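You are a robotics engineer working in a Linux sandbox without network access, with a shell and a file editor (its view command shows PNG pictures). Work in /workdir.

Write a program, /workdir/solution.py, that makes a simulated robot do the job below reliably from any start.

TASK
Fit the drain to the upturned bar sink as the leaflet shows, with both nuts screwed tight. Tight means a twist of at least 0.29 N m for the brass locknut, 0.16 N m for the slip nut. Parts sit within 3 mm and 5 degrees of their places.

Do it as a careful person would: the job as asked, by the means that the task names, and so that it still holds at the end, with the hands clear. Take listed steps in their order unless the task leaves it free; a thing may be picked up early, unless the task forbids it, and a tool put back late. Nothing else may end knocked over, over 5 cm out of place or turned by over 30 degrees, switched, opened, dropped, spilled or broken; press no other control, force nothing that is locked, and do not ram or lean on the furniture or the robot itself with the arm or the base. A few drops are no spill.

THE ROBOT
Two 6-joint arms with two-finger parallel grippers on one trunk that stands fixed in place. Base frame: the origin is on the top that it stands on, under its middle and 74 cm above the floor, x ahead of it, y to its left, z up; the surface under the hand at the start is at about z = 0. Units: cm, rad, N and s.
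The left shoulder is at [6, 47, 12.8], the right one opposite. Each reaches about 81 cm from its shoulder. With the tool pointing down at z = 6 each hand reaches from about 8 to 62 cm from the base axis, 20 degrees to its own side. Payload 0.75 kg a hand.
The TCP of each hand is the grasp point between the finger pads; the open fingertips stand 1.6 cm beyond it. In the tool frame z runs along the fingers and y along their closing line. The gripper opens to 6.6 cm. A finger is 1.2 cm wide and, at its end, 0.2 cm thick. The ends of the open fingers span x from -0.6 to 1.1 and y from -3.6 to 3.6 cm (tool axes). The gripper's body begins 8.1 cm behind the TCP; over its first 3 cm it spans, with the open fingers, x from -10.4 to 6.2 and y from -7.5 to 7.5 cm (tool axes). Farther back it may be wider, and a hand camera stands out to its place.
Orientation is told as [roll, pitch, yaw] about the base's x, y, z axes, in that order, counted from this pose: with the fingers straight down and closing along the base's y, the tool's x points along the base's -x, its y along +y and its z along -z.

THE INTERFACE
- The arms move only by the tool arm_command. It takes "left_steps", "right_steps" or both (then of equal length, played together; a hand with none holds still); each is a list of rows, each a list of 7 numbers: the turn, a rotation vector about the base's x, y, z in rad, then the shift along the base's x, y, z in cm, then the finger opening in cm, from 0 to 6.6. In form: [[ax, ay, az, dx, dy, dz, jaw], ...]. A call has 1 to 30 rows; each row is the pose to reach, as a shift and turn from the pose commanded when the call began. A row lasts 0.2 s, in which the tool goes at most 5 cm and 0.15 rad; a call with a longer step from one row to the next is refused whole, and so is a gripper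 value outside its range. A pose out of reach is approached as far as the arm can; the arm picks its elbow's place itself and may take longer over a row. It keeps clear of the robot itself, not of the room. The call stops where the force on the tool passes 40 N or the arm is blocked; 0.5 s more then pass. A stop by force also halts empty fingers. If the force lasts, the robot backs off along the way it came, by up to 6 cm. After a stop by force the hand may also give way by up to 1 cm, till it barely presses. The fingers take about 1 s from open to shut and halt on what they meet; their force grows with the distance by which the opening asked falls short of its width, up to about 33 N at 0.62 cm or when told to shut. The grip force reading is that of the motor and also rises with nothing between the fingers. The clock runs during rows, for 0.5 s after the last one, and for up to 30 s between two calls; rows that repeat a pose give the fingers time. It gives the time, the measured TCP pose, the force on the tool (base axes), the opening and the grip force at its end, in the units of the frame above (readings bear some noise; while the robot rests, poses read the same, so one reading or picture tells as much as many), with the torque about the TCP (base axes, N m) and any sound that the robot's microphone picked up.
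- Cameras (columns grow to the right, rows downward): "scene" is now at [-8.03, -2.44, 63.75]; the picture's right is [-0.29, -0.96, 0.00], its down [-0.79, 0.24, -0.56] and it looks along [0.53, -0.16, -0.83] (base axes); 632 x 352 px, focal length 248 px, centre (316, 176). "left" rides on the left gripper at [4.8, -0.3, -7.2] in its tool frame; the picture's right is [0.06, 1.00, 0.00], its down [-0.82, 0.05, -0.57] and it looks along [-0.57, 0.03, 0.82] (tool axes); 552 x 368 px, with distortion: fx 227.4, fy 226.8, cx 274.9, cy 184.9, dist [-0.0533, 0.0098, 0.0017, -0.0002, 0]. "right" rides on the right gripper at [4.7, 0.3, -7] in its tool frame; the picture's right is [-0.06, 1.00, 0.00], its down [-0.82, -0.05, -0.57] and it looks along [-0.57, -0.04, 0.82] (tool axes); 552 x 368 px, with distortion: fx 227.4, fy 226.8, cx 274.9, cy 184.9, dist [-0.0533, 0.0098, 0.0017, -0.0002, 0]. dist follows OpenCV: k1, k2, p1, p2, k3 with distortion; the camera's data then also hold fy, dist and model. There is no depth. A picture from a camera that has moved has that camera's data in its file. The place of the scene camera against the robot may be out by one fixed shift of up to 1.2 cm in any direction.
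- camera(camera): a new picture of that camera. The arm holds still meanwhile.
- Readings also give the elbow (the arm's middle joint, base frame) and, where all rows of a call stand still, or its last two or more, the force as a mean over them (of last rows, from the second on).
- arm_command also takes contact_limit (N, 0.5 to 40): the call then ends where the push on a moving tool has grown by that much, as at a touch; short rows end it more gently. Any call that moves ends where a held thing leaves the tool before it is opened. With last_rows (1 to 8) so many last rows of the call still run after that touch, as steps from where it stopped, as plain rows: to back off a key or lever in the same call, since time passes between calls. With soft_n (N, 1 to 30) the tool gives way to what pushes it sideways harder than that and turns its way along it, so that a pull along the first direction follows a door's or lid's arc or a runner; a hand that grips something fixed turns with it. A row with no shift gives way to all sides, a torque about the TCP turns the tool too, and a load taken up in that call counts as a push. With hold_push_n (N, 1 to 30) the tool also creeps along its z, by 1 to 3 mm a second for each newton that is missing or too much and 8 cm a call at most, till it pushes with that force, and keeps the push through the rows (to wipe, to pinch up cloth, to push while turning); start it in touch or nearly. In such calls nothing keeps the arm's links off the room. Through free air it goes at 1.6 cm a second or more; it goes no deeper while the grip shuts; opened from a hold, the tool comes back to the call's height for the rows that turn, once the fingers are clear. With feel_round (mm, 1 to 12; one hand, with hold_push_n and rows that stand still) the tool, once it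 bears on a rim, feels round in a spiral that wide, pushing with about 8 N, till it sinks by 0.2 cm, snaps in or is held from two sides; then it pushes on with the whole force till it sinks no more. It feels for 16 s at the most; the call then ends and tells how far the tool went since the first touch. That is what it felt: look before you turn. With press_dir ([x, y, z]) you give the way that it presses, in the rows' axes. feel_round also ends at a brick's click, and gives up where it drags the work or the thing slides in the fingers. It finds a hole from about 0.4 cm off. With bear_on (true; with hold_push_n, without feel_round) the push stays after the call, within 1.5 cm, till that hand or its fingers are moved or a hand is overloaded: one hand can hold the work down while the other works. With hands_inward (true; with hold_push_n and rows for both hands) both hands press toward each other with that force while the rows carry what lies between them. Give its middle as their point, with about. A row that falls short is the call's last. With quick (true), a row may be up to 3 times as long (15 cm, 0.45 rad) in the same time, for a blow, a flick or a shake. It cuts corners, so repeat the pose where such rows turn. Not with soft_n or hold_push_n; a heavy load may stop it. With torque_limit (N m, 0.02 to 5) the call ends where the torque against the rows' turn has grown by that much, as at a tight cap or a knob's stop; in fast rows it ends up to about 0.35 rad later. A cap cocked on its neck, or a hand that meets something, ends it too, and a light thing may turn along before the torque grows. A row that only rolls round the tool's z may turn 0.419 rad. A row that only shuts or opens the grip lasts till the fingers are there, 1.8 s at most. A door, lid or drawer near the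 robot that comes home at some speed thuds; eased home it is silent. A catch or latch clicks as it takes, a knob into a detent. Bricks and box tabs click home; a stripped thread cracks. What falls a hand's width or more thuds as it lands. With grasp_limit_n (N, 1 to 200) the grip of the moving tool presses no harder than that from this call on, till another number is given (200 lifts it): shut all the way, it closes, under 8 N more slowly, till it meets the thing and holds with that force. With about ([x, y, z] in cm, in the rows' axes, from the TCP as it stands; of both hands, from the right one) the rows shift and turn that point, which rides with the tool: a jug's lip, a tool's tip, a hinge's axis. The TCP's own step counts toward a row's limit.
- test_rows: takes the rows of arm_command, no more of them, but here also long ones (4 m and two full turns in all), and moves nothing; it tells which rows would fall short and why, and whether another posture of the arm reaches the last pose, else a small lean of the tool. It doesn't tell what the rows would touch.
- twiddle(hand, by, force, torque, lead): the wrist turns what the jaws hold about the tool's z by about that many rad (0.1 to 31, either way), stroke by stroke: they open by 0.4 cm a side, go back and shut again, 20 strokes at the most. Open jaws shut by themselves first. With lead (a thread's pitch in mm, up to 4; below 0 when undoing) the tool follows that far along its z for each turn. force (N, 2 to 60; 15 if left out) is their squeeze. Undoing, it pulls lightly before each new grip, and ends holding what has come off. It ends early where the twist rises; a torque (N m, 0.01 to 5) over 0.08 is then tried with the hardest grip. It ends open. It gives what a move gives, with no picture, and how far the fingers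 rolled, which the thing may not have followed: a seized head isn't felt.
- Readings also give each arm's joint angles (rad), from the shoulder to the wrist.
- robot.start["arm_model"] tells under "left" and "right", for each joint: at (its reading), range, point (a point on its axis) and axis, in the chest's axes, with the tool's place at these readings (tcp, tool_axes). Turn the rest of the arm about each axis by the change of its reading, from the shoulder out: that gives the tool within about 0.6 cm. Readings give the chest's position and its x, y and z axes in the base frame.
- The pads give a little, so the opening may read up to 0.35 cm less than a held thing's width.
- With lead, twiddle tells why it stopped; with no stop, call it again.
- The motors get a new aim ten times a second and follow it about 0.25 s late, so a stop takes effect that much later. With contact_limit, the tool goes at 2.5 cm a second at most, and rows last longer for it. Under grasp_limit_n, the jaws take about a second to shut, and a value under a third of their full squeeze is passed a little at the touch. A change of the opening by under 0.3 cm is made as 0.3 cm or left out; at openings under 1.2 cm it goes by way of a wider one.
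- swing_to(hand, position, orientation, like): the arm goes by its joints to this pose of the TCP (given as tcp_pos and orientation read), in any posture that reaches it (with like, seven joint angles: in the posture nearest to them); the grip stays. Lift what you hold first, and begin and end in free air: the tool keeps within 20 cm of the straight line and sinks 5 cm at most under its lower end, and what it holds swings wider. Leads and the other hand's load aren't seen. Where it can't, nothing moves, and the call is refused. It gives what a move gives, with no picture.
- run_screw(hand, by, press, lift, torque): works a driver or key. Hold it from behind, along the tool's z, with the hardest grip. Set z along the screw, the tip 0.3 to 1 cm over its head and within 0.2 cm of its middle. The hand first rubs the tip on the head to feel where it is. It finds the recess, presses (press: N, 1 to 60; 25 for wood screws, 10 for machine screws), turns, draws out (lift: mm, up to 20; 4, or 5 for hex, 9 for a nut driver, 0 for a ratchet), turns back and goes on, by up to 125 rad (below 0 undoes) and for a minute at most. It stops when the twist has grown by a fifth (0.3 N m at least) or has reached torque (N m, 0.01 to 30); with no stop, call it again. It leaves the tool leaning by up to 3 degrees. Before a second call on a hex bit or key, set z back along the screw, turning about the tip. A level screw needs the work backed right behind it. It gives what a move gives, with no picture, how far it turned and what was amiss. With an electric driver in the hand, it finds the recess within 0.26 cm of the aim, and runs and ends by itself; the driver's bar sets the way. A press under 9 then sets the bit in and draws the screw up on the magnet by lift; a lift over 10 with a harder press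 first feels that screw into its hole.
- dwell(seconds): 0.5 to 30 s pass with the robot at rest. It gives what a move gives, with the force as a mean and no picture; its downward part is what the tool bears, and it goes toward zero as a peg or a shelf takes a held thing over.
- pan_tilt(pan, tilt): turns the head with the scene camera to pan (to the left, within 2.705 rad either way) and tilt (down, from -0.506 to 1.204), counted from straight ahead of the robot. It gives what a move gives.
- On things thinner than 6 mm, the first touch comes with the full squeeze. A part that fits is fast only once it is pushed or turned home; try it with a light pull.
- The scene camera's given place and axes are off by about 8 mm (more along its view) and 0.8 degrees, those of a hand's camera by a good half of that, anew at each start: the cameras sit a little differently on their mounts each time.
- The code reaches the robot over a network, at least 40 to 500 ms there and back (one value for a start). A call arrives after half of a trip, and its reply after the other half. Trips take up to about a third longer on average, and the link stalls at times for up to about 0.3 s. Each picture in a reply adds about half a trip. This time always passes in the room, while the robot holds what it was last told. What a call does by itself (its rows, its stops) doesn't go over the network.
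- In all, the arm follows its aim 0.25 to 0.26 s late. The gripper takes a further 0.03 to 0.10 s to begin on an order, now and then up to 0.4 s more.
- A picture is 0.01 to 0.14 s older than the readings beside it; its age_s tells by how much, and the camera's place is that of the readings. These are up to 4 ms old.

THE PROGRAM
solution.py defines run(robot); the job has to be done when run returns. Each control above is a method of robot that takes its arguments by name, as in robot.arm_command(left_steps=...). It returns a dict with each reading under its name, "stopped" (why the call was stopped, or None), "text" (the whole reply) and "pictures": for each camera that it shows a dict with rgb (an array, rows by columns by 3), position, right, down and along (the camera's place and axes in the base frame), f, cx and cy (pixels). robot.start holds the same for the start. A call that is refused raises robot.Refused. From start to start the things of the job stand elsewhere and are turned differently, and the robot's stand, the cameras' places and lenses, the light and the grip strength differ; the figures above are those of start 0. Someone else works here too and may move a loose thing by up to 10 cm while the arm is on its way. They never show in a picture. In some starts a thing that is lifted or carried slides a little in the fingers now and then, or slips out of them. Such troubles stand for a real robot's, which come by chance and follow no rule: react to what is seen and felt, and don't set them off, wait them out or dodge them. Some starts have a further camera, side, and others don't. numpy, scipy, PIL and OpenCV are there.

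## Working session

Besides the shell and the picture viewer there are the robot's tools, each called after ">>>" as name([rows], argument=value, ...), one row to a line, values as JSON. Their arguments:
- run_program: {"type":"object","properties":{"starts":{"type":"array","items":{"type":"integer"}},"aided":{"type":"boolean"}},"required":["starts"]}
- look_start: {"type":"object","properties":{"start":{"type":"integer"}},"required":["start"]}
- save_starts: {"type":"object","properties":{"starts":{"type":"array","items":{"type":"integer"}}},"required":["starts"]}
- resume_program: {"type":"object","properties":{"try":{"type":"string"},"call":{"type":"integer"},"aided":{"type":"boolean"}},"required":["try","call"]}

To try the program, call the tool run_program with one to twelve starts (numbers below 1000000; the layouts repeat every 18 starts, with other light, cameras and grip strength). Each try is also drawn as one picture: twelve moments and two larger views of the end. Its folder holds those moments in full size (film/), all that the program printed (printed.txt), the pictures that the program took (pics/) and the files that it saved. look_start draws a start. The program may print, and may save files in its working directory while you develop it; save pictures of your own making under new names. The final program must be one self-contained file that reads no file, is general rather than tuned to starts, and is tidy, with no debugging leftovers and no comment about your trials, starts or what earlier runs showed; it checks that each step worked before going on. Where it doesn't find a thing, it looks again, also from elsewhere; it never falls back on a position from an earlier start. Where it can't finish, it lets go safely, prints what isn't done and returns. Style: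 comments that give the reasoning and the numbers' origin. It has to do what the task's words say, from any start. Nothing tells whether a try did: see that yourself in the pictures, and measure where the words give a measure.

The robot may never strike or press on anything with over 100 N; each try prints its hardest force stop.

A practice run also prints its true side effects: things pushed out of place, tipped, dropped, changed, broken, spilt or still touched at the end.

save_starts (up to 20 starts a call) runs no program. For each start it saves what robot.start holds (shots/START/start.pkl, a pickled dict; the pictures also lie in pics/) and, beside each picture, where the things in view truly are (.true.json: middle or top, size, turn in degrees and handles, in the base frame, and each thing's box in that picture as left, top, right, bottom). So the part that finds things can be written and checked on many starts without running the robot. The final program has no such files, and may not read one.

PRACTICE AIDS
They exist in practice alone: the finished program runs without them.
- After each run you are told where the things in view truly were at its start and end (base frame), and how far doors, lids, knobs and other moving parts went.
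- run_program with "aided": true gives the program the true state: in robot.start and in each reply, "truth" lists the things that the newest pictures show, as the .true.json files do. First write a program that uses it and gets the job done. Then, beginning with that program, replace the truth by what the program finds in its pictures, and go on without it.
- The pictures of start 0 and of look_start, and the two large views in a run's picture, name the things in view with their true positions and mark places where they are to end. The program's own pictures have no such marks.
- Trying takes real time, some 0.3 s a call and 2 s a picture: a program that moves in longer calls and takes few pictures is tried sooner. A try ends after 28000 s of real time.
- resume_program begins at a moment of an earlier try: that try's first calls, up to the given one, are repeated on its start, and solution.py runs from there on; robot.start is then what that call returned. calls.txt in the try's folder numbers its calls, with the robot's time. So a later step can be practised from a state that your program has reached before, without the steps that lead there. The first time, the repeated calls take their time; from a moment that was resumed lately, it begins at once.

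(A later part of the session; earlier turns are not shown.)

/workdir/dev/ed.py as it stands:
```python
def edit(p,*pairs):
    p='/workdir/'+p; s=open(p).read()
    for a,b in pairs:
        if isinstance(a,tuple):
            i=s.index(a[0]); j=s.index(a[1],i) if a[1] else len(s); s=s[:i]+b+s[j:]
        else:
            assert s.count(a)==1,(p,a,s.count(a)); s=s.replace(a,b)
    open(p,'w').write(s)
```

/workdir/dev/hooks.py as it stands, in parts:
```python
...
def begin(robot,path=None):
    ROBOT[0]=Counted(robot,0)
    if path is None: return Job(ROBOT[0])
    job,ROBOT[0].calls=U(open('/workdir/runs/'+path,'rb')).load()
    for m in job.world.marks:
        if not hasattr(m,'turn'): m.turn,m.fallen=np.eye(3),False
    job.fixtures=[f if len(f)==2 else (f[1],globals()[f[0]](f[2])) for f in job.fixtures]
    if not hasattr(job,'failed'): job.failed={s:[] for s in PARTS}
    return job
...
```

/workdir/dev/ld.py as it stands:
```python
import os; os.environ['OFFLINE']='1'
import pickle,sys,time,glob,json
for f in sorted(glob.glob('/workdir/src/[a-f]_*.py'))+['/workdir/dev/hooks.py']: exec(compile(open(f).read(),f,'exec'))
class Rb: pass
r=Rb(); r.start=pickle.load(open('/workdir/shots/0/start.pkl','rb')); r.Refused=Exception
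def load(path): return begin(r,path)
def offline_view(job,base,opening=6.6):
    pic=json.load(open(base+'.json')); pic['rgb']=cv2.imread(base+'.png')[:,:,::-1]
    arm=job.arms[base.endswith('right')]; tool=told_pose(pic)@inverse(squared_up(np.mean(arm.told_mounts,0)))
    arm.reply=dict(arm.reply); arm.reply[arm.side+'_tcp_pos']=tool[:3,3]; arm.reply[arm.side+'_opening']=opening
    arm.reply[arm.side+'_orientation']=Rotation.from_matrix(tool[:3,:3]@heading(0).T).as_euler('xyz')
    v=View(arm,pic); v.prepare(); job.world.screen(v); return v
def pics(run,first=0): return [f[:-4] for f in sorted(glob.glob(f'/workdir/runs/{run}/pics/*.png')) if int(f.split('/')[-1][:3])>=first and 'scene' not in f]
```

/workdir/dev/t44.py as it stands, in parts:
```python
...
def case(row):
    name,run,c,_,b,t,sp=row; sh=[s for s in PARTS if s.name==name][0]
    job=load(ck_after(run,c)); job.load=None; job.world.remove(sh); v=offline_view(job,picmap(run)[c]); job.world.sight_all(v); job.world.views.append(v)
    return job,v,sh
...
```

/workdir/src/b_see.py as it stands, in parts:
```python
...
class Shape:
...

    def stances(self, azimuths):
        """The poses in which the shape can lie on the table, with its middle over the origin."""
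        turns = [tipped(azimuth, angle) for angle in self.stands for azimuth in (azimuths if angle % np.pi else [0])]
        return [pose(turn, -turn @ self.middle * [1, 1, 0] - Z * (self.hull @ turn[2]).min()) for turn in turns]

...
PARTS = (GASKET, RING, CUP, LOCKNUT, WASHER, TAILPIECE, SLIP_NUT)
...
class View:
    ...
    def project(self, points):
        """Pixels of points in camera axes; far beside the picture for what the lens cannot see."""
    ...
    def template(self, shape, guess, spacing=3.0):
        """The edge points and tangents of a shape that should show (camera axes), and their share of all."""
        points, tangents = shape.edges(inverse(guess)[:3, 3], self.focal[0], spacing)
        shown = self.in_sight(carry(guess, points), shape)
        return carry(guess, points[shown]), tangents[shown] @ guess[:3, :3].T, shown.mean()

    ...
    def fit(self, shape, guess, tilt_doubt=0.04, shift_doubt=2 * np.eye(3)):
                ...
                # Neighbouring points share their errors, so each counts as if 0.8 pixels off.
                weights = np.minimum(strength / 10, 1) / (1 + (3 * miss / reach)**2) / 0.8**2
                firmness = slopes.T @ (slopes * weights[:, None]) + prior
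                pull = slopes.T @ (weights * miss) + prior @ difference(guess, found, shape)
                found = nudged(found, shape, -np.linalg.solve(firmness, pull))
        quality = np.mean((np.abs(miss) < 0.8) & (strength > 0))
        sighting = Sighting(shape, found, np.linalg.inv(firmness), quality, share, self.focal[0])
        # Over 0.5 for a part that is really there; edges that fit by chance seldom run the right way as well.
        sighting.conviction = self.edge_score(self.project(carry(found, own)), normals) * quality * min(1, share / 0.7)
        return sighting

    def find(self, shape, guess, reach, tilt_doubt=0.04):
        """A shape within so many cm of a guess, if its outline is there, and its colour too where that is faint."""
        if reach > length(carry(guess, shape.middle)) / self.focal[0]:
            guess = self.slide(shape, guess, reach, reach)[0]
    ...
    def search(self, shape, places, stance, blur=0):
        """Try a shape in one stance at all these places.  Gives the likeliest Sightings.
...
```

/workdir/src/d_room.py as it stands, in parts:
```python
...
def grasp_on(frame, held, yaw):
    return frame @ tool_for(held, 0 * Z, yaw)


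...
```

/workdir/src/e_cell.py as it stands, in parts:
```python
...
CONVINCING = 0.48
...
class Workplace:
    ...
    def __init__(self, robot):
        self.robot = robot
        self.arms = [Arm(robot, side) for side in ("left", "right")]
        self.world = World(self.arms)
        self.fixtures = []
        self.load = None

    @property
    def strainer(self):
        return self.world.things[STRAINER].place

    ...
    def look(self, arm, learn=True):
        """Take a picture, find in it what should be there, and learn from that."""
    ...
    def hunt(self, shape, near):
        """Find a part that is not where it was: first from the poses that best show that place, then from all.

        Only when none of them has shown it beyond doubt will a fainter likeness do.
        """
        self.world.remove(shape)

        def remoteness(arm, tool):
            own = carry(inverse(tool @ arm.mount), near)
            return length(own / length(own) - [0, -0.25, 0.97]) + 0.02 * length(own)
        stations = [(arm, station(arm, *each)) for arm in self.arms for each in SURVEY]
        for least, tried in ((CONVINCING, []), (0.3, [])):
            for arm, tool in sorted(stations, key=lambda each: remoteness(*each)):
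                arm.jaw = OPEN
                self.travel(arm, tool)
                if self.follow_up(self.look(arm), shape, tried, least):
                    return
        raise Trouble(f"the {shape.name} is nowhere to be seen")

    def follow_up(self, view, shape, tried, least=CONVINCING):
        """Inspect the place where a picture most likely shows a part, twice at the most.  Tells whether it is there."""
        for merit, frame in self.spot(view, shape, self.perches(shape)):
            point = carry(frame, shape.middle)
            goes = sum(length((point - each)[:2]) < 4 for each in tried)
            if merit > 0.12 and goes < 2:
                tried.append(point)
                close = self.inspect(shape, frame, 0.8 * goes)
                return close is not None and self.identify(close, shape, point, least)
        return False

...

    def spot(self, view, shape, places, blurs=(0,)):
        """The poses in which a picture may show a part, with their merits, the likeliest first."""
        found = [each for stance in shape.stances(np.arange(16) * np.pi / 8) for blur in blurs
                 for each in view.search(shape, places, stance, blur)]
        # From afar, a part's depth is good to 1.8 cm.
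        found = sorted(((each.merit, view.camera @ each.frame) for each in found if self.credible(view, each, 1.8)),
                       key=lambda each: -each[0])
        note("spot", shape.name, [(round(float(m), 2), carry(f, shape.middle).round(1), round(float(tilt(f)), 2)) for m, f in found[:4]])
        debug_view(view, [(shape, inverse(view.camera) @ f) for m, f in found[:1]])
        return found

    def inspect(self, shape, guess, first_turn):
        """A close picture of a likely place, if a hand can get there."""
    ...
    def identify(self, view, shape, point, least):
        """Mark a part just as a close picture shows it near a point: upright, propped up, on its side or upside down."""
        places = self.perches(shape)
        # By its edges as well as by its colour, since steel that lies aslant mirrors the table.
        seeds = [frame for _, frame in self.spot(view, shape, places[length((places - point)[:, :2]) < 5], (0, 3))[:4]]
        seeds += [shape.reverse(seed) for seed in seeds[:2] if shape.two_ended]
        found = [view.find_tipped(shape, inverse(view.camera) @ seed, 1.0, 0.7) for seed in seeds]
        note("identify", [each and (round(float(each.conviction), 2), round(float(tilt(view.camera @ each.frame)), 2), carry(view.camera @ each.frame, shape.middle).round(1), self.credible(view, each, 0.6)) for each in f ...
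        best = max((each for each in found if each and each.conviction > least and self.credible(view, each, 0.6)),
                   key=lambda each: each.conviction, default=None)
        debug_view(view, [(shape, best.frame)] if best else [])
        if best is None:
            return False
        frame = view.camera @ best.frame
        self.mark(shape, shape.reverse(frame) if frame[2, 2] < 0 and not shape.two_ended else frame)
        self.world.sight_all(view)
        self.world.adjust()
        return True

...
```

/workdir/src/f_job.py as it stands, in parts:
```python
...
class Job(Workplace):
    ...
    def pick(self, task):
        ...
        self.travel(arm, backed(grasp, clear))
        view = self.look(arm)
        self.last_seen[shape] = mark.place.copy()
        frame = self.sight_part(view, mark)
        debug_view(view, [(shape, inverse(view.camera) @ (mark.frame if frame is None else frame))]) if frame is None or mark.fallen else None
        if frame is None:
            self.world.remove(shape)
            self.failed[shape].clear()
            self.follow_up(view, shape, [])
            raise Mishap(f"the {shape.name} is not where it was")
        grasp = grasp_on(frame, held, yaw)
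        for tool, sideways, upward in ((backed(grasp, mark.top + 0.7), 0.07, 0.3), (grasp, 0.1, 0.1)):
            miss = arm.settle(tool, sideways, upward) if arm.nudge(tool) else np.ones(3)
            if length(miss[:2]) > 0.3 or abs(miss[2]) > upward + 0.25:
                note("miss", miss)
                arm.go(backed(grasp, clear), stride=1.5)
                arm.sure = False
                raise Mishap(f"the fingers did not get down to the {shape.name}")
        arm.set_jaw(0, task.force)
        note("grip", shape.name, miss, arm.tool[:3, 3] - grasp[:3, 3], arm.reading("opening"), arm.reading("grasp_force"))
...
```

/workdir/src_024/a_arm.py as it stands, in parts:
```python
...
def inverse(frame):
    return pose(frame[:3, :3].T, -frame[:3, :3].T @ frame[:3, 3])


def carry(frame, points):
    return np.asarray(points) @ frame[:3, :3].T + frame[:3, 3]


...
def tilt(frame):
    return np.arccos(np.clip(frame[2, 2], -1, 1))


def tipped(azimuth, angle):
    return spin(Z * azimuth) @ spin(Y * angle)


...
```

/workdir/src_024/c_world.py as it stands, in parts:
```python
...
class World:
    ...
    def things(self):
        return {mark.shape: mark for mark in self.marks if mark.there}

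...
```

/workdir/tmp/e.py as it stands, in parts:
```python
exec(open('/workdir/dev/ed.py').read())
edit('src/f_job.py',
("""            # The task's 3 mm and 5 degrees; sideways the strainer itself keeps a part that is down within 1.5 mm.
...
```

```bash
cd /workdir; python3 - <<'E'
exec(open('/workdir/dev/ed.py').read())
edit('src/e_cell.py',
(('    def spot(','        # From afar'),'''    def spot(self, view, shape, places, close=False):
        """The poses in which a picture may show a part, with their merits, the likeliest first."""
        # By edges as well as by colour where that is cheap, and for steel, which mirrors the table when it lies aslant.
        blurs = (0, 2.5) if close or shape.colour == "steel" else (0,)
        found = [each for stance in shape.stances(np.arange(16) * np.pi / 8) for blur in blurs
                 for each in view.search(shape, places, stance, blur)]
'''),
('''        # By its edges as well as by its colour, since steel that lies aslant mirrors the table.
''',''),
('< 5], (0, 3))[:4]]','< 5], True)[:4]]'))
E
cat > dev/t53.py <<'E'
__name__='m'
exec(open('/workdir/dev/t44.py').read())
rows=pickle.load(open('tmp/ident.pkl','rb'))
def hard(row):
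    name,run,c,_,b,t,sp=row
    if not sp: return False
    if b is None: return t is not None and np.linalg.norm(sp[0][1]-t[0])<4
    return b[1]>0.3 or t is None or np.linalg.norm(b[2]-t[0])>2 or 20<t[1]<160 or name in('locknut','tailpiece') and c%2
rows=[r_ for r_ in rows if hard(r_)]; print(len(rows))
for row in rows[int(sys.argv[1])::2]:
    name,run,c,_,b,t,sp=row; job,v,sh=case(row); t0=time.time()
    ok=job.identify(v,sh,sp[0][1],0.48); m=job.world.things.get(sh)
    print(run[-3:],c,name,'true',t and (t[0],t[1]),'| old',b and (b[2],round(np.degrees(b[1]))),'| new',m and (carry(m.frame,Z*sh.top/2).round(1),round(np.degrees(tilt(m.frame)))),'%.0fs'%(time.time()-t0),flush=True)
E
export OMP_NUM_THREADS=1 OPENBLAS_NUM_THREADS=1
(timeout 560 python3 dev/t53.py 0 > tmp/a.txt 2>&1 & timeout 560 python3 dev/t53.py 1 > tmp/b.txt 2>&1; wait); cat tmp/a.txt tmp/b.txt | sed 's/array//g' | sort
```

```text
114 121 tailpiece true (([ 41.3, -39.2,   4. ]), 0.0) | old (([ 41. , -39.9,   3.9]), 1) | new (([ 41. , -39.9,   4. ]), 0) 9s
114 196 sealing washer true (([ -0.9, -28.3,   0.8]), 0.0) | old (([ 33.7, -32.1,   1.1]), 15) | new None 4s
114 231 sealing washer true (([ -0.9, -28.3,   0.8]), 0.0) | old (([ 25.6, -18.2,   4.2]), 72) | new None 4s
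114 327 locknut true (([ 10. , -24.2,   1.2]), 0.0) | old (([ 10. , -24.3,   0.5]), 1) | new (([ 10. , -24.3,   0.5]), 0) 9s
114 447 locknut true (([ 32. , -23.1,   0.8]), 0.0) | old (([ 32. , -23.7,   0.5]), 1) | new (([ 32. , -23.7,   0.5]), 0) 8s
114 486 tailpiece true (([ 37.5, -22.5,   2. ]), 91.0) | old (([ 37.5, -23.3,   2.2]), 93) | new (([ 37.5, -23.3,   2.2]), 93) 7s
114 561 pressure cup true (([ 24.3, -28.1,   2.6]), 180.0) | old None | new (([ 24.3, -28.5,   2.5]), 180) 7s
114 566 pressure cup true (([ 24.3, -28.1,   2.6]), 180.0) | old (([ 24.2, -28.6,   2.4]), 179) | new (([ 24.2, -28.6,   2.7]), 179) 10s
114 645 pressure cup true (([ 35. , -33.4,   3.8]), 122.0) | old (([ 34.8, -34.3,   3.5]), 121) | new (([ 34.9, -34. ,   3.7]), 121) 6s
114 85 friction ring true (([33.2, 20.9,  1.8]), 18.0) | old (([23. , 27.3,  1.9]), 0) | new None 0s
115 105 tailpiece true None | old (([19.2, 21.8, 13.6]), 91) | new None 17s
115 116 tailpiece true None | old (([ 28.7, -15.3,   2.2]), 82) | new None 7s
115 219 locknut true (([  9.6, -24.9,   4.6]), 0.0) | old (([  9. , -24.9,   0.5]), 1) | new (([  9. , -24.9,   0.5]), 0) 7s
115 239 locknut true (([7. , 2.3, 2.9]), 76.0) | old (([6.6, 2.2, 2.9]), 76) | new (([6.6, 2.2, 2.9]), 76) 6s
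115 77 tailpiece true None | old (([17.4, 20.2, 16.3]), 167) | new None 7s
115 95 tailpiece true None | old (([18.1, 18.7, 13.1]), 81) | new None 10s
115 99 tailpiece true None | old (([18.8, 16.4, 15.1]), 129) | new None 9s
116 207 locknut true (([  6.7, -22. ,   0.6]), 180.0) | old (([  6.7, -21.8,   0.5]), 0) | new (([  6.7, -21.9,   0.5]), 0) 12s
116 357 slip nut true (([-19.7,  33.3, -73.2]), 0.0) | old (([16.7,  2. ,  5.5]), 123) | new (([14.4,  3.3,  3.1]), 114) 12s
116 418 tailpiece true (([ 22.6, -34.4,   2. ]), 92.0) | old (([ 22.7, -34.3,   2.1]), 89) | new (([ 22.7, -34.3,   2.1]), 89) 7s
116 85 tailpiece true (([ 47.9, -12.9,   2. ]), 91.0) | old (([ 47.8, -12.5,   2. ]), 91) | new (([ 47.8, -12.5,   2. ]), 91) 5s
117 263 locknut true (([  9.5, -16. ,   0.6]), 0.0) | old (([  9.5, -16. ,   0.5]), 1) | new (([  9.5, -16. ,   0.5]), 0) 8s
117 381 tailpiece true (([ 34.4, -38.4,   4.5]), 0.0) | old (([ 34.4, -38.4,   4. ]), 0) | new (([ 34.4, -38.4,   4. ]), 0) 9s
117 427 locknut true (([ 34.1, -31.5,   0.6]), 0.0) | old (([ 34.1, -31.6,   0.6]), 1) | new (([ 34.1, -31.6,   0.5]), 0) 16s
117 478 slip nut true (([26.8, 42.2,  0.8]), 180.0) | old (([26.9, 42.2,  0.9]), 180) | new (([26.9, 42.2,  0.9]), 180) 11s
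118 288 slip nut true (([50.2, 26.9,  2.4]), 39.0) | old (([50. , 27.1,  2.2]), 174) | new None 11s
118 298 slip nut true (([50.2, 26.9,  2.4]), 39.0) | old (([50.4, 26.5,  0.9]), 16) | new None 13s
118 304 slip nut true (([50.4, 27.1,  2.1]), 33.0) | old (([56.3, 27.1,  2.2]), 88) | new None 3s
118 312 slip nut true (([50.9, 27.3,  0.8]), 0.0) | old (([55.2, 17.6,  3.2]), 104) | new None 8s
118 330 slip nut true (([50.9, 27.3,  0.8]), 0.0) | old (([56.8,  3.9,  2.6]), 101) | new None 11s
118 348 slip nut true (([50.9, 27.3,  0.8]), 0.0) | old (([41. ,  9.5, 14.3]), 104) | new (([41.1,  6.6, 13.9]), 104) 6s
118 389 locknut true (([ 31.6, -31.7,   0.6]), 0.0) | old (([ 31.5, -31.6,   0.5]), 1) | new (([ 31.5, -31.6,   0.5]), 0) 13s
118 479 locknut true (([ 39.2, -30.5,   0.6]), 0.0) | old (([ 39.1, -30.4,   0.5]), 1) | new (([ 39.1, -30.4,   0.5]), 0) 17s
118 519 tailpiece true (([ 43.3, -23.4,   4.4]), 0.0) | old (([ 43.2, -23.3,   4. ]), 0) | new (([ 43.2, -23.3,   4. ]), 0) 9s
119 113 locknut true (([ 33.1, -26. ,   0.9]), 0.0) | old (([ 33.7, -21.9,   2.5]), 122) | new (([ 33.5, -25.9,   0.6]), 0) 11s
119 165 tailpiece true (([ 20.4, -34.1,   2. ]), 91.0) | old (([ 20.8, -34.3,   2.1]), 91) | new (([ 20.7, -34.4,   2.1]), 91) 6s
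119 380 tailpiece true (([ 31.9, -36. ,   2. ]), 91.0) | old (([ 32.2, -35.8,   2.2]), 84) | new (([ 32.1, -36. ,   2.2]), 93) 9s
119 85 slip nut true (([45.4, 16.3,  1.9]), 26.0) | old (([45.6, 16.5,  2. ]), 26) | new None 10s
120 356 tailpiece true (([ 34.5, -19. ,   3.5]), 78.0) | old (([26.9,  0. , 15.5]), 75) | new None 7s
120 431 locknut true (([ 34.3, -29.6,   1.2]), 0.0) | old (([ 34.2, -30.1,   0.5]), 1) | new (([ 34.2, -30.1,   0.5]), 0) 9s
121 213 locknut true (([  7.1, -28.7,   0.6]), 0.0) | old (([  7.2, -28.7,   0.5]), 1) | new (([  7.2, -28.7,   0.5]), 0) 11s
121 291 sealing washer true (([ 20.4, -29. ,   0.8]), 0.0) | old (([ 11.8, -15.9,   0.5]), 1) | new None 4s
121 353 locknut true (([ 30.2, -44.3,   0.6]), 0.0) | old (([ 30.4, -44.2,   0.5]), 1) | new (([ 30.3, -44.2,   0.5]), 0) 13s
121 391 tailpiece true (([ 12.1, -16.3,   4.6]), 1.0) | old (([ 11.8, -15.8,   4. ]), 1) | new (([ 11.8, -15.8,   4. ]), 0) 8s
121 407 tailpiece true (([ 15.6, -21.3,   2. ]), 91.0) | old (([ 15.6, -21.2,   2.1]), 91) | new (([ 15.6, -21.3,   2.1]), 90) 9s
121 81 tailpiece true (([ 39.1, -31.3,   2. ]), 91.0) | old (([ 39.2, -31.2,   2. ]), 91) | new (([ 39.2, -31.1,   2. ]), 90) 6s
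122 285 tailpiece true (([ 68.1, -32.7,   2. ]), 91.0) | old (([ 67.8, -32.4,   2. ]), 92) | new (([ 67.9, -32.4,   2. ]), 91) 4s
122 461 locknut true (([ 25.3, -19.9,   1.6]), 22.0) | old (([ 25. , -19.8,   1.6]), 25) | new (([ 25. , -19.8,   1.6]), 26) 9s
123 221 locknut true (([ 33.8, -32.9,   0.6]), 0.0) | old (([ 34.3, -33.2,   0.5]), 1) | new (([ 34.3, -33.2,   0.5]), 0) 6s
123 333 tailpiece true (([31.2, -2.2, 15.3]), 1.0) | old (([31.8, -2.3, 15.1]), 2) | new (([31.7, -2.3, 15.2]), 0) 8s
123 368 slip nut true (([11.2, 15.7,  0.8]), 180.0) | old (([11.8, 15.4,  0.8]), 180) | new (([11.8, 15.4,  0.8]), 180) 14s
123 422 slip nut true (([11.8, 15.9,  0.8]), 180.0) | old (([12.3, 15.6,  0.8]), 180) | new (([12.3, 15.6,  0.8]), 180) 14s
123 431 tailpiece true (([ 37.3, -38.1,   2. ]), 91.0) | old (([ 37.8, -38.4,   2. ]), 91) | new (([ 37.9, -38.4,   2. ]), 91) 6s
123 449 tailpiece true (([ 37.9, -39.5,   4. ]), 0.0) | old (([ 38.5, -39.8,   4. ]), 1) | new (([ 38.5, -39.7,   4. ]), 0) 6s
123 513 locknut true (([ 33.7, -32.2,   0.6]), 0.0) | old (([ 34.3, -31.8,   0.3]), 2) | new (([ 34.1, -31.9,   0.5]), 0) 8s
123 537 locknut true (([ 37. , -21.1,   0.8]), 0.0) | old (([ 37.6, -21.4,   0.5]), 1) | new (([ 37.6, -21.4,   0.5]), 0) 15s
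124 112 tailpiece true (([47.2, -7.7,  1.9]), 91.0) | old (([46.9, -7.6,  2. ]), 88) | new (([46.9, -7.6,  2. ]), 88) 5s
124 163 pressure cup true (([ 67.6, -18.1,   2.6]), 180.0) | old (([ 67.2, -18.2,   2.3]), 180) | new (([ 67.2, -18.2,   2.6]), 180) 8s
124 192 pressure cup true (([ 67.4, -18.8,   3.8]), 122.0) | old (([ 67.4, -18.8,   3.7]), 121) | new (([ 67.1, -18.8,   3.8]), 121) 9s
124 224 pressure cup true (([ 69.3, -22.1,   3.8]), 122.0) | old (([ 69.4, -22.2,   3.7]), 121) | new (([ 69.1, -22.3,   3.9]), 121) 9s
124 282 pressure cup true (([ 70.7, -21. ,   3.7]), 121.0) | old (([ 70.7, -20.9,   3.6]), 121) | new (([ 70.5, -21.1,   3.8]), 121) 7s
124 407 locknut true (([ 12. , -22. ,   0.6]), 0.0) | old (([ 11.5, -21.8,   0.6]), 0) | new (([ 11.5, -21.8,   0.6]), 0) 17s
124 545 friction ring true (([37.9, 22.3,  1.9]), 19.0) | old (([40.2, 44. ,  0.2]), 1) | new None 0s
124 558 friction ring true (([37.9, 22.3,  1.9]), 19.0) | old (([40.3, 44.1,  0.2]), 1) | new (([40.2, 44.1,  0.1]), 0) 1s
124 637 slip nut true (([-34.7, -30.4, -73.2]), 0.0) | old (([18.4,  5.2,  2.8]), 91) | new None 5s
124 646 slip nut true (([-34.7, -30.4, -73.2]), 0.0) | old (([19.9,  3.4,  2.5]), 113) | new (([19.8,  2.8,  2.6]), 68) 8s
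124 677 slip nut true (([-34.7, -30.4, -73.2]), 0.0) | old (([21.6,  1.9,  4.9]), 101) | new (([22.1,  5.8,  2.5]), 100) 5s
124 693 locknut true (([ 37. , -35.8,   0.6]), 0.0) | old (([ 36.5, -35.8,   0.6]), 1) | new (([ 36.5, -35.8,   0.6]), 0) 11s
124 83 tailpiece true (([47.2, -7.7,  1.9]), 91.0) | old (([28. , -8.7, 13.9]), 78) | new None 9s
124 88 tailpiece true (([47.2, -7.7,  1.9]), 91.0) | old (([29.7,  7.3, 15.4]), 94) | new None 7s
125 261 tailpiece true (([ 42.7, -45.7,   4. ]), 0.0) | old (([ 42.6, -45.5,   4. ]), 0) | new (([ 42.6, -45.5,   4. ]), 0) 9s
125 377 tailpiece true (([ 32.1, -46.6,   2. ]), 91.0) | old (([ 31.8, -46.5,   2.1]), 91) | new (([ 31.8, -46.4,   2.1]), 91) 5s
125 407 locknut true (([-36.1, -59.2, -73.4]), 0.0) | old (([ 27.1, -22. ,   5.6]), 99) | new None 6s
125 421 locknut true (([-36.1, -59.2, -73.4]), 0.0) | old (([ 14. , -14.6,   3.8]), 107) | new (([ 13.8, -14.3,   3.8]), 77) 5s
125 442 locknut true (([-36.1, -59.2, -73.4]), 0.0) | old (([17.3, -3.2, 13.4]), 88) | new (([17.3, -3. , 12.8]), 88) 6s
125 462 locknut true (([-36.1, -59.2, -73.4]), 0.0) | old (([ 25.7, -19.5,   3.8]), 109) | new (([ 26. , -21.9,   3.8]), 79) 5s
125 468 locknut true (([-36.1, -59.2, -73.4]), 0.0) | old (([ 27.5, -18.8,   5.4]), 95) | new (([ 25.3, -19. ,   5.6]), 87) 3s
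125 511 locknut true (([-36.1, -59.2, -73.4]), 0.0) | old (([54. , 39.1,  2.5]), 90) | new (([54. , 39.1,  2.4]), 90) 2s
125 587 pressure cup true (([ 41.1, -56.5,   2.6]), 180.0) | old (([ 40.7, -56.3,   2.3]), 179) | new (([ 40.7, -56.3,   2.6]), 179) 12s
125 638 pressure cup true (([ 42.5, -58.1,   2.6]), 180.0) | old (([ 41.5, -57.8,   2.3]), 179) | new (([ 41.5, -57.7,   2.6]), 179) 10s
80
80
```

```bash
cd /workdir; cat > dev/t54.py <<'E'
__name__='m'
exec(open('/workdir/dev/t44.py').read())
rows=pickle.load(open('tmp/ident.pkl','rb'))
def note(*a): print('     ',*a)
ims=[]
def debug_view(view,items):
    im=np.clip(view.image[:,:,::-1],0,255).astype(np.uint8).copy()
    for shape,fr in items:
        for u in view.project(view.template(shape,fr,5)[0]): cv2.circle(im,tuple(int(a) for a in np.round(u)),1,(0,255,0),-1)
    ims.append(im[::-1,::-1])
out=[]
for row in rows:
    name,run,c,_,b,t,sp=row
    if (int(run[-3:]),c) not in eval(sys.argv[1]): continue
    job,v,sh=case(row); print(run,c,name,t); job.identify(v,sh,sp[0][1],0.48); out.append(ims[-1])
while len(out)%3: out.append(0*out[0])
cv2.imwrite('tmp/m.png',np.vstack([np.hstack(out[k:k+3]) for k in range(0,len(out),3)]))
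E
python3 dev/t54.py "[(119,85),(118,288),(118,298),(118,348),(116,357),(125,421),(125,511),(124,646),(125,442)]" | sed 's/array//g;s/np.//g' | cut -c1-330
```

```text
024_start116 357 slip nut (([-19.7,  33.3, -73.2]), 0.0)
      spot slip nut [(0.08, ([15.5,  3.4,  2.4]), 1.52), (0.07, ([14.8,  0. ,  3.7]), 1.61), (0.07, ([17.8,  2.9, 14.9]), 1.59), (0.05, ([15.2,  3.8,  3. ]), 1.57)]
      identify [(0.53, 2.0, ([14.4,  3.3,  3.1]), True), (0.56, 2.07, ([14.2,  1.1,  4. ]), False_), None, (0.51, 1.15, ([14.4,  4.1,  3.1]), True), (0.5, 1.15, ([14.3,  3.8,  3.2]), True), (0.56, 1.07, ([14.2,  0.9,  3.9]), False_)]
024_start118 288 slip nut (([50.2, 26.9,  2.4]), 39.0)
      spot slip nut [(0.19, ([50.5, 27. ,  0.4]), 0.05), (0.16, ([50.5, 27. ,  0.4]), 0.05), (0.14, ([50.8, 26.8,  1.1]), 3.12), (0.12, ([50.8, 26.8,  1.1]), 3.12)]
      identify [(0.53, 0.42, ([50.3, 27. ,  0.7]), False_), (0.53, 0.42, ([50.3, 27. ,  0.7]), False_), (0.41, 3.03, ([50. , 27.1,  2.2]), True), (0.41, 3.03, ([50. , 27.1,  2.2]), True), None, None]
024_start118 298 slip nut (([50.2, 26.9,  2.4]), 39.0)
      spot slip nut [(0.19, ([50.4, 27. ,  0.5]), 0.04), (0.16, ([50.4, 27. ,  0.5]), 0.04), (0.15, ([50.7, 26.8,  1.2]), 3.09), (0.13, ([50.7, 26.8,  1.2]), 3.09)]
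      identify [(0.54, 0.39, ([50.3, 27. ,  0.8]), False_), (0.54, 0.39, ([50.3, 27. ,  0.8]), False_), None, None, None, None]
024_start118 348 slip nut (([50.9, 27.3,  0.8]), 0.0)
      spot slip nut [(0.21, ([44.5,  1.6,  1.2]), 1.82), (0.14, ([44. ,  6.3,  1.5]), 1.57), (0.09, ([44.5,  1.6,  1.2]), 1.82), (0.08, ([40.5,  6.9, 13.4]), 1.55)]
      identify [(0.74, 1.81, ([44.4,  2.2,  1.1]), False_), (0.59, 1.82, ([44.4,  6. ,  0.9]), False_), (0.74, 1.81, ([44.4,  2.2,  1.1]), False_), (0.55, 1.82, ([41.1,  6.6, 13.9]), True), (0.76, 1.33, ([44.4,  2.1,  1. ]), False_), (0.55, 1.32, ([44.3,  6.8,  1.4]), False_)]
024_start119 85 slip nut (([45.4, 16.3,  1.9]), 26.0)
      spot slip nut [(0.15, ([46.3, 16.4,  0.2]), 3.0), (0.12, ([46.3, 16.4,  0.2]), 3.0), (0.12, ([45.8, 15.5,  1.5]), 1.57), (0.11, ([46.3, 15.6, -0.2]), 0.04)]
      identify [None, None, None, (0.4, 0.33, ([46.9, 15.6, -1.4]), False_), (0.41, 0.45, ([46.2, 16.3,  0.8]), False_), (0.41, 0.45, ([46.2, 16.3,  0.8]), False_)]
024_start124 646 slip nut (([-34.7, -30.4, -73.2]), 0.0)
      spot slip nut [(0.09, ([20. ,  0.8,  4.1]), 1.55), (0.07, ([20.3,  0.7,  3.2]), 1.59), (0.06, ([20.5,  3.4,  2.8]), 1.6), (0.06, ([19.3, -2.9,  2. ]), 1.58)]
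      identify [(0.72, 1.87, ([18.9,  1.2,  4.3]), False_), (0.68, 1.27, ([18.8,  0.9,  4.4]), False_), (0.72, 1.19, ([19.8,  2.8,  2.6]), True), (0.48, 1.91, ([19.6, -3.4,  2.5]), True), (0.75, 1.27, ([18.8,  1.6,  4.5]), False_), (0.68, 1.97, ([19.9,  1.7,  2.4]), True)]
024_start125 421 locknut (([-36.1, -59.2, -73.4]), 0.0)
      spot locknut [(0.06, ([ 14.2, -14.5,   2.5]), 1.55), (0.06, ([ 14.1, -14.5,   2.6]), 1.59), (0.06, ([ 15. , -15.1,   3.1]), 1.56), (0.06, ([ 11.4, -15.4,   2.2]), 1.55)]
      identify [None, None, (0.65, 1.34, ([ 13.8, -14.3,   3.8]), True), (0.13, 1.5, ([ 10.3, -16.2,   1.6]), False_)]
024_start125 442 locknut (([-36.1, -59.2, -73.4]), 0.0)
      spot locknut [(0.38, ([17.2, -4. , 13.6]), 1.55), (0.38, ([17.2, -4. , 13.6]), 1.6), (0.25, ([14.9, -3.1,  5.1]), 1.49), (0.21, ([17.1, -3. , 14.7]), 1.56)]
      identify [(0.5, 1.52, ([17.2, -3.7, 13.1]), True), (0.51, 1.62, ([17.2, -3.6, 13. ]), True), (0.38, 1.49, ([15. , -2.6,  6.4]), False_), (0.53, 1.61, ([17.3, -3. , 12.8]), True)]
024_start125 511 locknut (([-36.1, -59.2, -73.4]), 0.0)
      spot locknut [(0.36, ([54.9, 39.1,  2.5]), 1.58), (0.36, ([54.9, 39.1,  2.5]), 1.56), (0.35, ([54. , 39.1,  2.4]), 1.57), (0.27, ([55.9, 39. ,  4.6]), 1.58)]
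      identify [(0.61, 1.57, ([55.1, 39. ,  4. ]), False_), (0.6, 1.57, ([55., 39.,  4.]), False_), (0.66, 1.57, ([54. , 39.1,  2.4]), True), (0.34, 1.58, ([56.2, 39. ,  5.1]), False_)]
```

View /workdir/tmp/m.png

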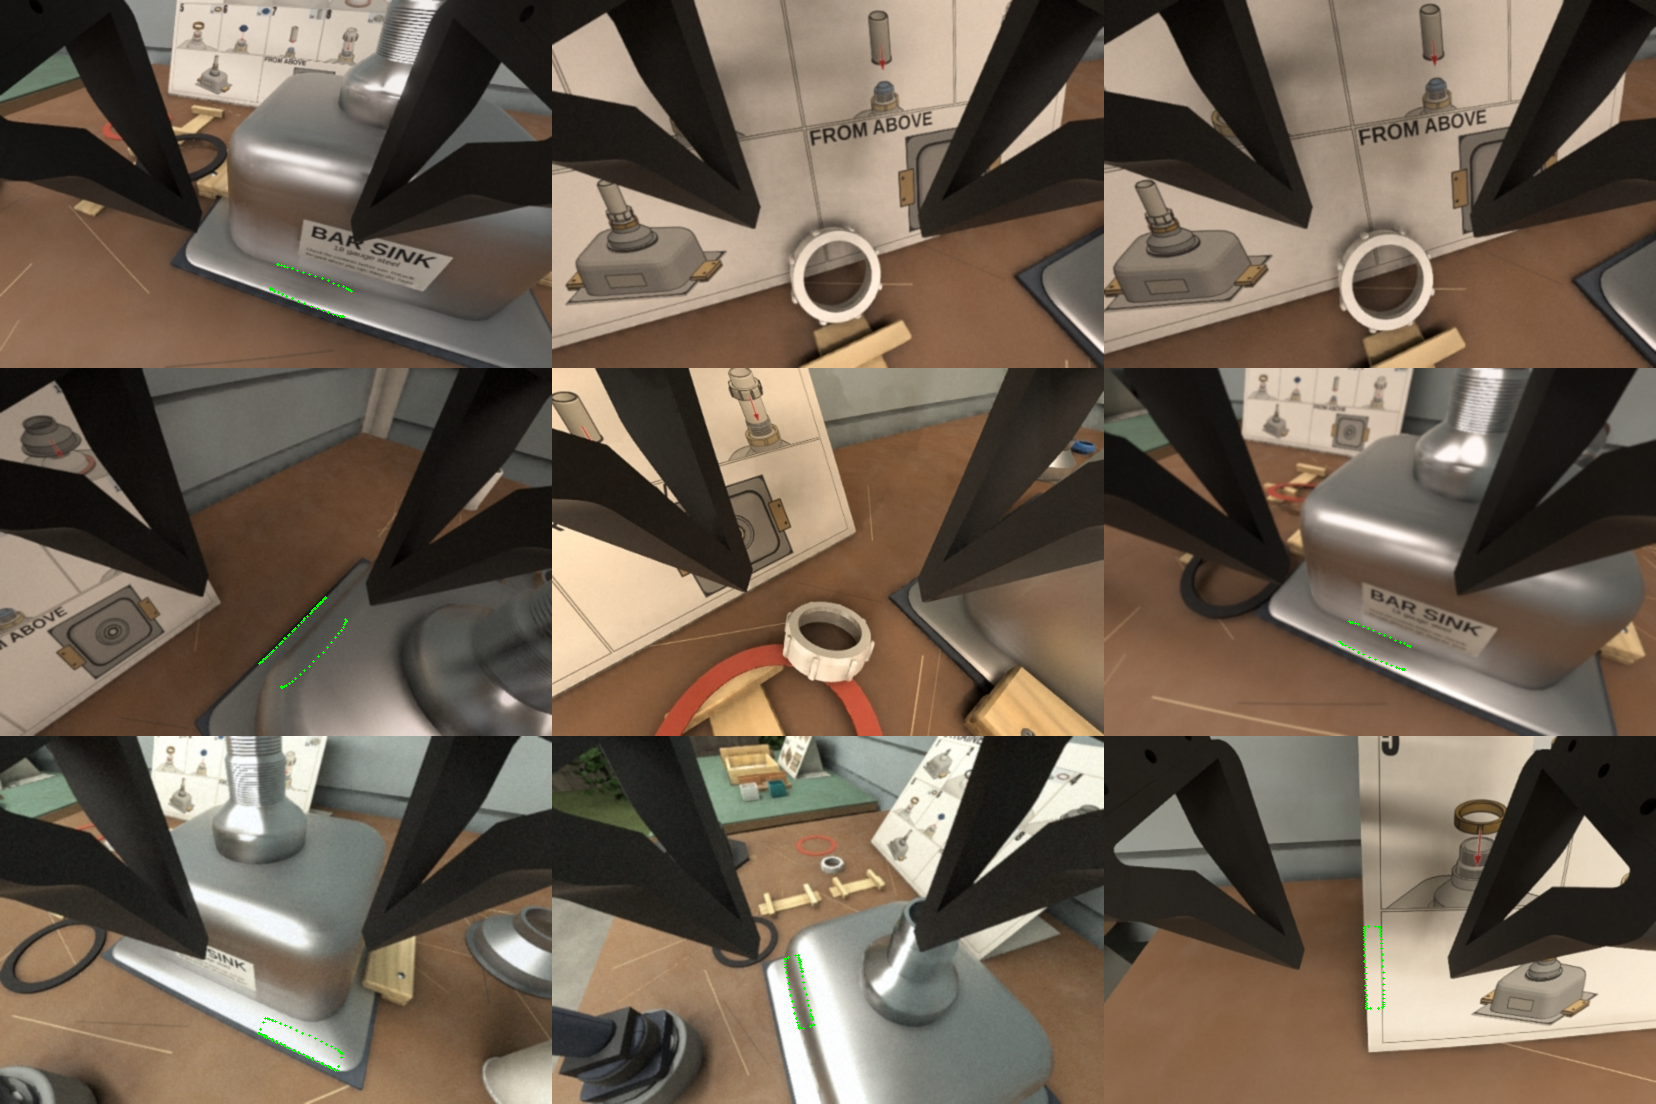

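```bash
cd /workdir; python3 - <<'E'
exec(open('/workdir/dev/ed.py').read())
edit('src/b_see.py',
('''min(1, share / 0.7)
        return sighting
''','''min(1, share / 0.7)
        if shape.top < shape.radius and -1.5 < inverse(found)[2, 3] < shape.top + 1.5:
            # Seen edge on, a nut is just two parallel lines, and the sink has plenty of those.
            sighting.conviction /= 2
        return sighting
'''),
('''    def stances(self, azimuths):
        """The poses in which the shape can lie on the table, with its middle over the origin."""
        turns = [tipped(azimuth, angle) for angle in self.stands for azimuth in (azimuths if angle % np.pi else [0])]
''','''    def stances(self, azimuths, propped=False):
        """The poses in which the shape can lie on the table, or lean on something, with its middle over the origin."""
        turns = [tipped(azimuth, angle) for angle in self.stands + (0.5,) * propped
                 for azimuth in (azimuths if angle % np.pi else [0])]
'''))
edit('src/e_cell.py',
('shape.stances(np.arange(16) * np.pi / 8) for blur','shape.stances(np.arange(16) * np.pi / 8, close) for blur'),
('''        self.load = None

''','''        self.load = None
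        # For each part, the places that were inspected since it was last seen for sure.
        self.tried = {shape: [] for shape in PARTS}

'''),
('for least, tried in ((CONVINCING, []), (0.3, [])):','for least, most_goes in ((CONVINCING, 2), (0.3, 4)):'),
('self.follow_up(self.look(arm), shape, tried, least):','self.follow_up(self.look(arm), shape, least, most_goes):'),
('''    def follow_up(self, view, shape, tried, least=CONVINCING):
        """Inspect the place where a picture most likely shows a part, twice at the most.  Tells whether it is there."""
''','''    def follow_up(self, view, shape, least=CONVINCING, most_goes=2):
        """Inspect the place where a picture most likely shows a part, each go from a new side.  Tells whether it is there."""
'''),
('for each in tried)','for each in self.tried[shape])'),
('''goes < 2:
                tried.append(point)
''','''goes < most_goes:
                self.tried[shape].append(point)
'''),
('close = self.inspect(shape, frame, 0.8 * goes)','close = self.inspect(shape, frame, (0, 0.8, -0.8, 1.6)[goes])'))
edit('src/f_job.py',
('self.follow_up(view, shape, [])','self.follow_up(view, shape)'),
('''        grasp = grasp_on(frame, held, yaw)
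''','''        self.tried[shape].clear()
        grasp = grasp_on(frame, held, yaw)
'''))
edit('dev/hooks.py',("    if not hasattr(job,'failed')","    if not hasattr(job,'tried'): job.tried={s:[] for s in PARTS}\n    if not hasattr(job,'failed')"))
E
python3 dev/t54.py "[(119,85),(118,288),(118,298),(118,348),(116,357),(125,421),(125,511),(124,646),(125,442),(115,239)]" | sed 's/array//g;s/np.//g' | grep -v spot | cut -c1-330
```

```text
024_start115 239 locknut (([7. , 2.3, 2.9]), 76.0)
      identify [(0.41, 0.64, ([6.5, 2.2, 3.1]), True), None, (0.62, 1.33, ([6.6, 2.2, 2.9]), True), (0.4, 0.64, ([6.5, 2.2, 3. ]), True)]
024_start116 357 slip nut (([-19.7,  33.3, -73.2]), 0.0)
      identify [(0.27, 2.0, ([14.4,  3.3,  3.1]), True), (0.12, 0.48, ([18.5,  1.4, 13.8]), True), (0.28, 2.07, ([14.2,  1.1,  4. ]), False_), None, (0.25, 1.15, ([14.3,  3.8,  3.2]), True), (0.14, 2.85, ([20.3,  1. , 13.7]), False_)]
024_start118 288 slip nut (([50.2, 26.9,  2.4]), 39.0)
      identify [(0.81, 0.68, ([50. , 27. ,  2.4]), True), (0.52, 0.29, ([49.9, 27. ,  2.4]), True), (0.81, 0.68, ([50. , 27. ,  2.4]), True), (0.52, 0.29, ([49.9, 27. ,  2.4]), True), (0.42, 2.91, ([50. , 27.1,  2.2]), True), (0.4, 2.89, ([50.1, 27.1,  2.2]), True)]
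024_start118 298 slip nut (([50.2, 26.9,  2.4]), 39.0)
      identify [(0.81, 0.68, ([49.9, 27. ,  2.4]), True), (0.83, 0.68, ([49.9, 27. ,  2.4]), True), (0.81, 0.68, ([49.9, 27. ,  2.4]), True), (0.81, 0.68, ([49.9, 27. ,  2.4]), True), None, None]
024_start118 348 slip nut (([50.9, 27.3,  0.8]), 0.0)
      identify [(0.47, 1.91, ([44.3,  2.9,  2.3]), True), (0.29, 1.82, ([44.4,  6. ,  0.9]), False_), (0.47, 1.91, ([44.3,  2.9,  2.3]), True), (0.28, 1.82, ([41.1,  6.6, 13.9]), True), (0.38, 1.33, ([44.4,  2.1,  1. ]), False_), (0.27, 1.32, ([44.3,  6.8,  1.4]), False_)]
024_start119 85 slip nut (([45.4, 16.3,  1.9]), 26.0)
      identify [(0.8, 0.45, ([45.6, 16.5,  2. ]), True), (0.8, 0.45, ([45.6, 16.5,  2. ]), True), (0.81, 0.45, ([45.6, 16.5,  2. ]), True), None, (0.33, 2.7, ([45.9, 16.3,  1.3]), True), (0.33, 2.7, ([45.9, 16.3,  1.3]), True)]
024_start124 646 slip nut (([-34.7, -30.4, -73.2]), 0.0)
      identify [None, (0.36, 1.87, ([18.9,  1.2,  4.3]), False_), (0.15, 0.71, ([21.2, -0.8, 13.8]), True), (0.19, 0.71, ([21.4, -0.3, 13.8]), True), (0.11, 2.61, ([21.5, -1.4, 13.9]), True), (0.37, 1.27, ([18.8,  1.6,  4.5]), False_)]
024_start125 421 locknut (([-36.1, -59.2, -73.4]), 0.0)
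      identify [None, None, (0.33, 1.34, ([ 13.8, -14.3,   3.8]), True), (0.07, 1.5, ([ 10.3, -16.2,   1.6]), False_)]
024_start125 442 locknut (([-36.1, -59.2, -73.4]), 0.0)
      identify [(0.25, 1.52, ([17.2, -3.7, 13.1]), True), (0.25, 1.62, ([17.2, -3.6, 13. ]), True), (0.19, 1.49, ([15. , -2.6,  6.4]), False_), (0.27, 1.61, ([17.3, -3. , 12.8]), True)]
024_start125 511 locknut (([-36.1, -59.2, -73.4]), 0.0)
      identify [(0.3, 1.57, ([55.1, 39. ,  4. ]), False_), (0.3, 1.57, ([55., 39.,  4.]), False_), (0.33, 1.57, ([54. , 39.1,  2.4]), True), (0.17, 1.58, ([56.2, 39. ,  5.1]), False_)]
```

```bash
cd /workdir && ls && wc -l src/*.py && cat dev/final.py && cat dev/mk.sh && cat dev/r1.py
```

```text
dev
pics
runs
shots
solution.py
src
src_024
start0
tmp
   321 src/a_arm.py
   503 src/b_see.py
   158 src/c_world.py
   271 src/d_room.py
   327 src/e_cell.py
   404 src/f_job.py
    19 src/g_run.py
  2003 total
# builds the stripped, self-contained program
import glob,ast,re,sys,builtins
src=''.join(open(f).read() for f in sorted(glob.glob('/workdir/src/[a-g]_*.py')))
lines=[l for l in src.split('\n') if not re.match(r'\s*(note|debug_view)\(',l)]
text='\n'.join(lines)
tree=ast.parse(text)
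assert 'note(' not in text and 'debug_view' not in text
out=sys.argv[1] if len(sys.argv)>1 else '/workdir/solution.py'
open(out,'w').write(text)
names=[n.id for n in ast.walk(tree) if isinstance(n,ast.Name) and isinstance(n.ctx,ast.Load)]+[n.attr for n in ast.walk(tree) if isinstance(n,ast.Attribute) and isinstance(n.ctx,ast.Load)]
defs=[n.name for n in ast.walk(tree) if isinstance(n,(ast.FunctionDef,ast.ClassDef))]+[n.id for n in ast.walk(tree) if isinstance(n,ast.Name) and isinstance(n.ctx,ast.Store)]+[n.attr for n in ast.walk(tree) if isinstance(n,ast.Attribute) and isinstance(n.ctx,ast.Store)]
print('unused',sorted({d for d in defs if d not in names and not d.startswith('_')}))
args=[a.arg for n in ast.walk(tree) if isinstance(n,ast.arguments) for a in n.args+n.kwonlyargs+[x for x in (n.vararg,n.kwarg) if x]]
imps=[a.asname or a.name for n in ast.walk(tree) if isinstance(n,(ast.Import,ast.ImportFrom)) for a in n.names]+[n.name for n in ast.walk(tree) if isinstance(n,ast.ExceptHandler)]
print('undefined',sorted({n.id for n in ast.walk(tree) if isinstance(n,ast.Name) and n.id not in defs+args+imps+dir(builtins)}))
print('lines',len(lines),'long',[(i+1,len(l)) for i,l in enumerate(lines) if len(l)>125])
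#!/bin/bash
cd /workdir; cat src/[a-f]_*.py dev/hooks.py $1 > solution.py; python3 -c "import ast;ast.parse(open('solution.py').read())"
def run(robot):
    job=begin(robot)
    job.prepare(); report(job); save(job,'0')
    work(job)
```

```bash
cd /workdir && python3 dev/final.py /tmp/final_try.py; wc /tmp/final_try.py
```

```text
unused ['run']
undefined []
lines 1974 long [(1167, 126), (1243, 130), (1394, 126), (1440, 126), (1904, 128)]
  1973  13013 104426 /tmp/final_try.py
```

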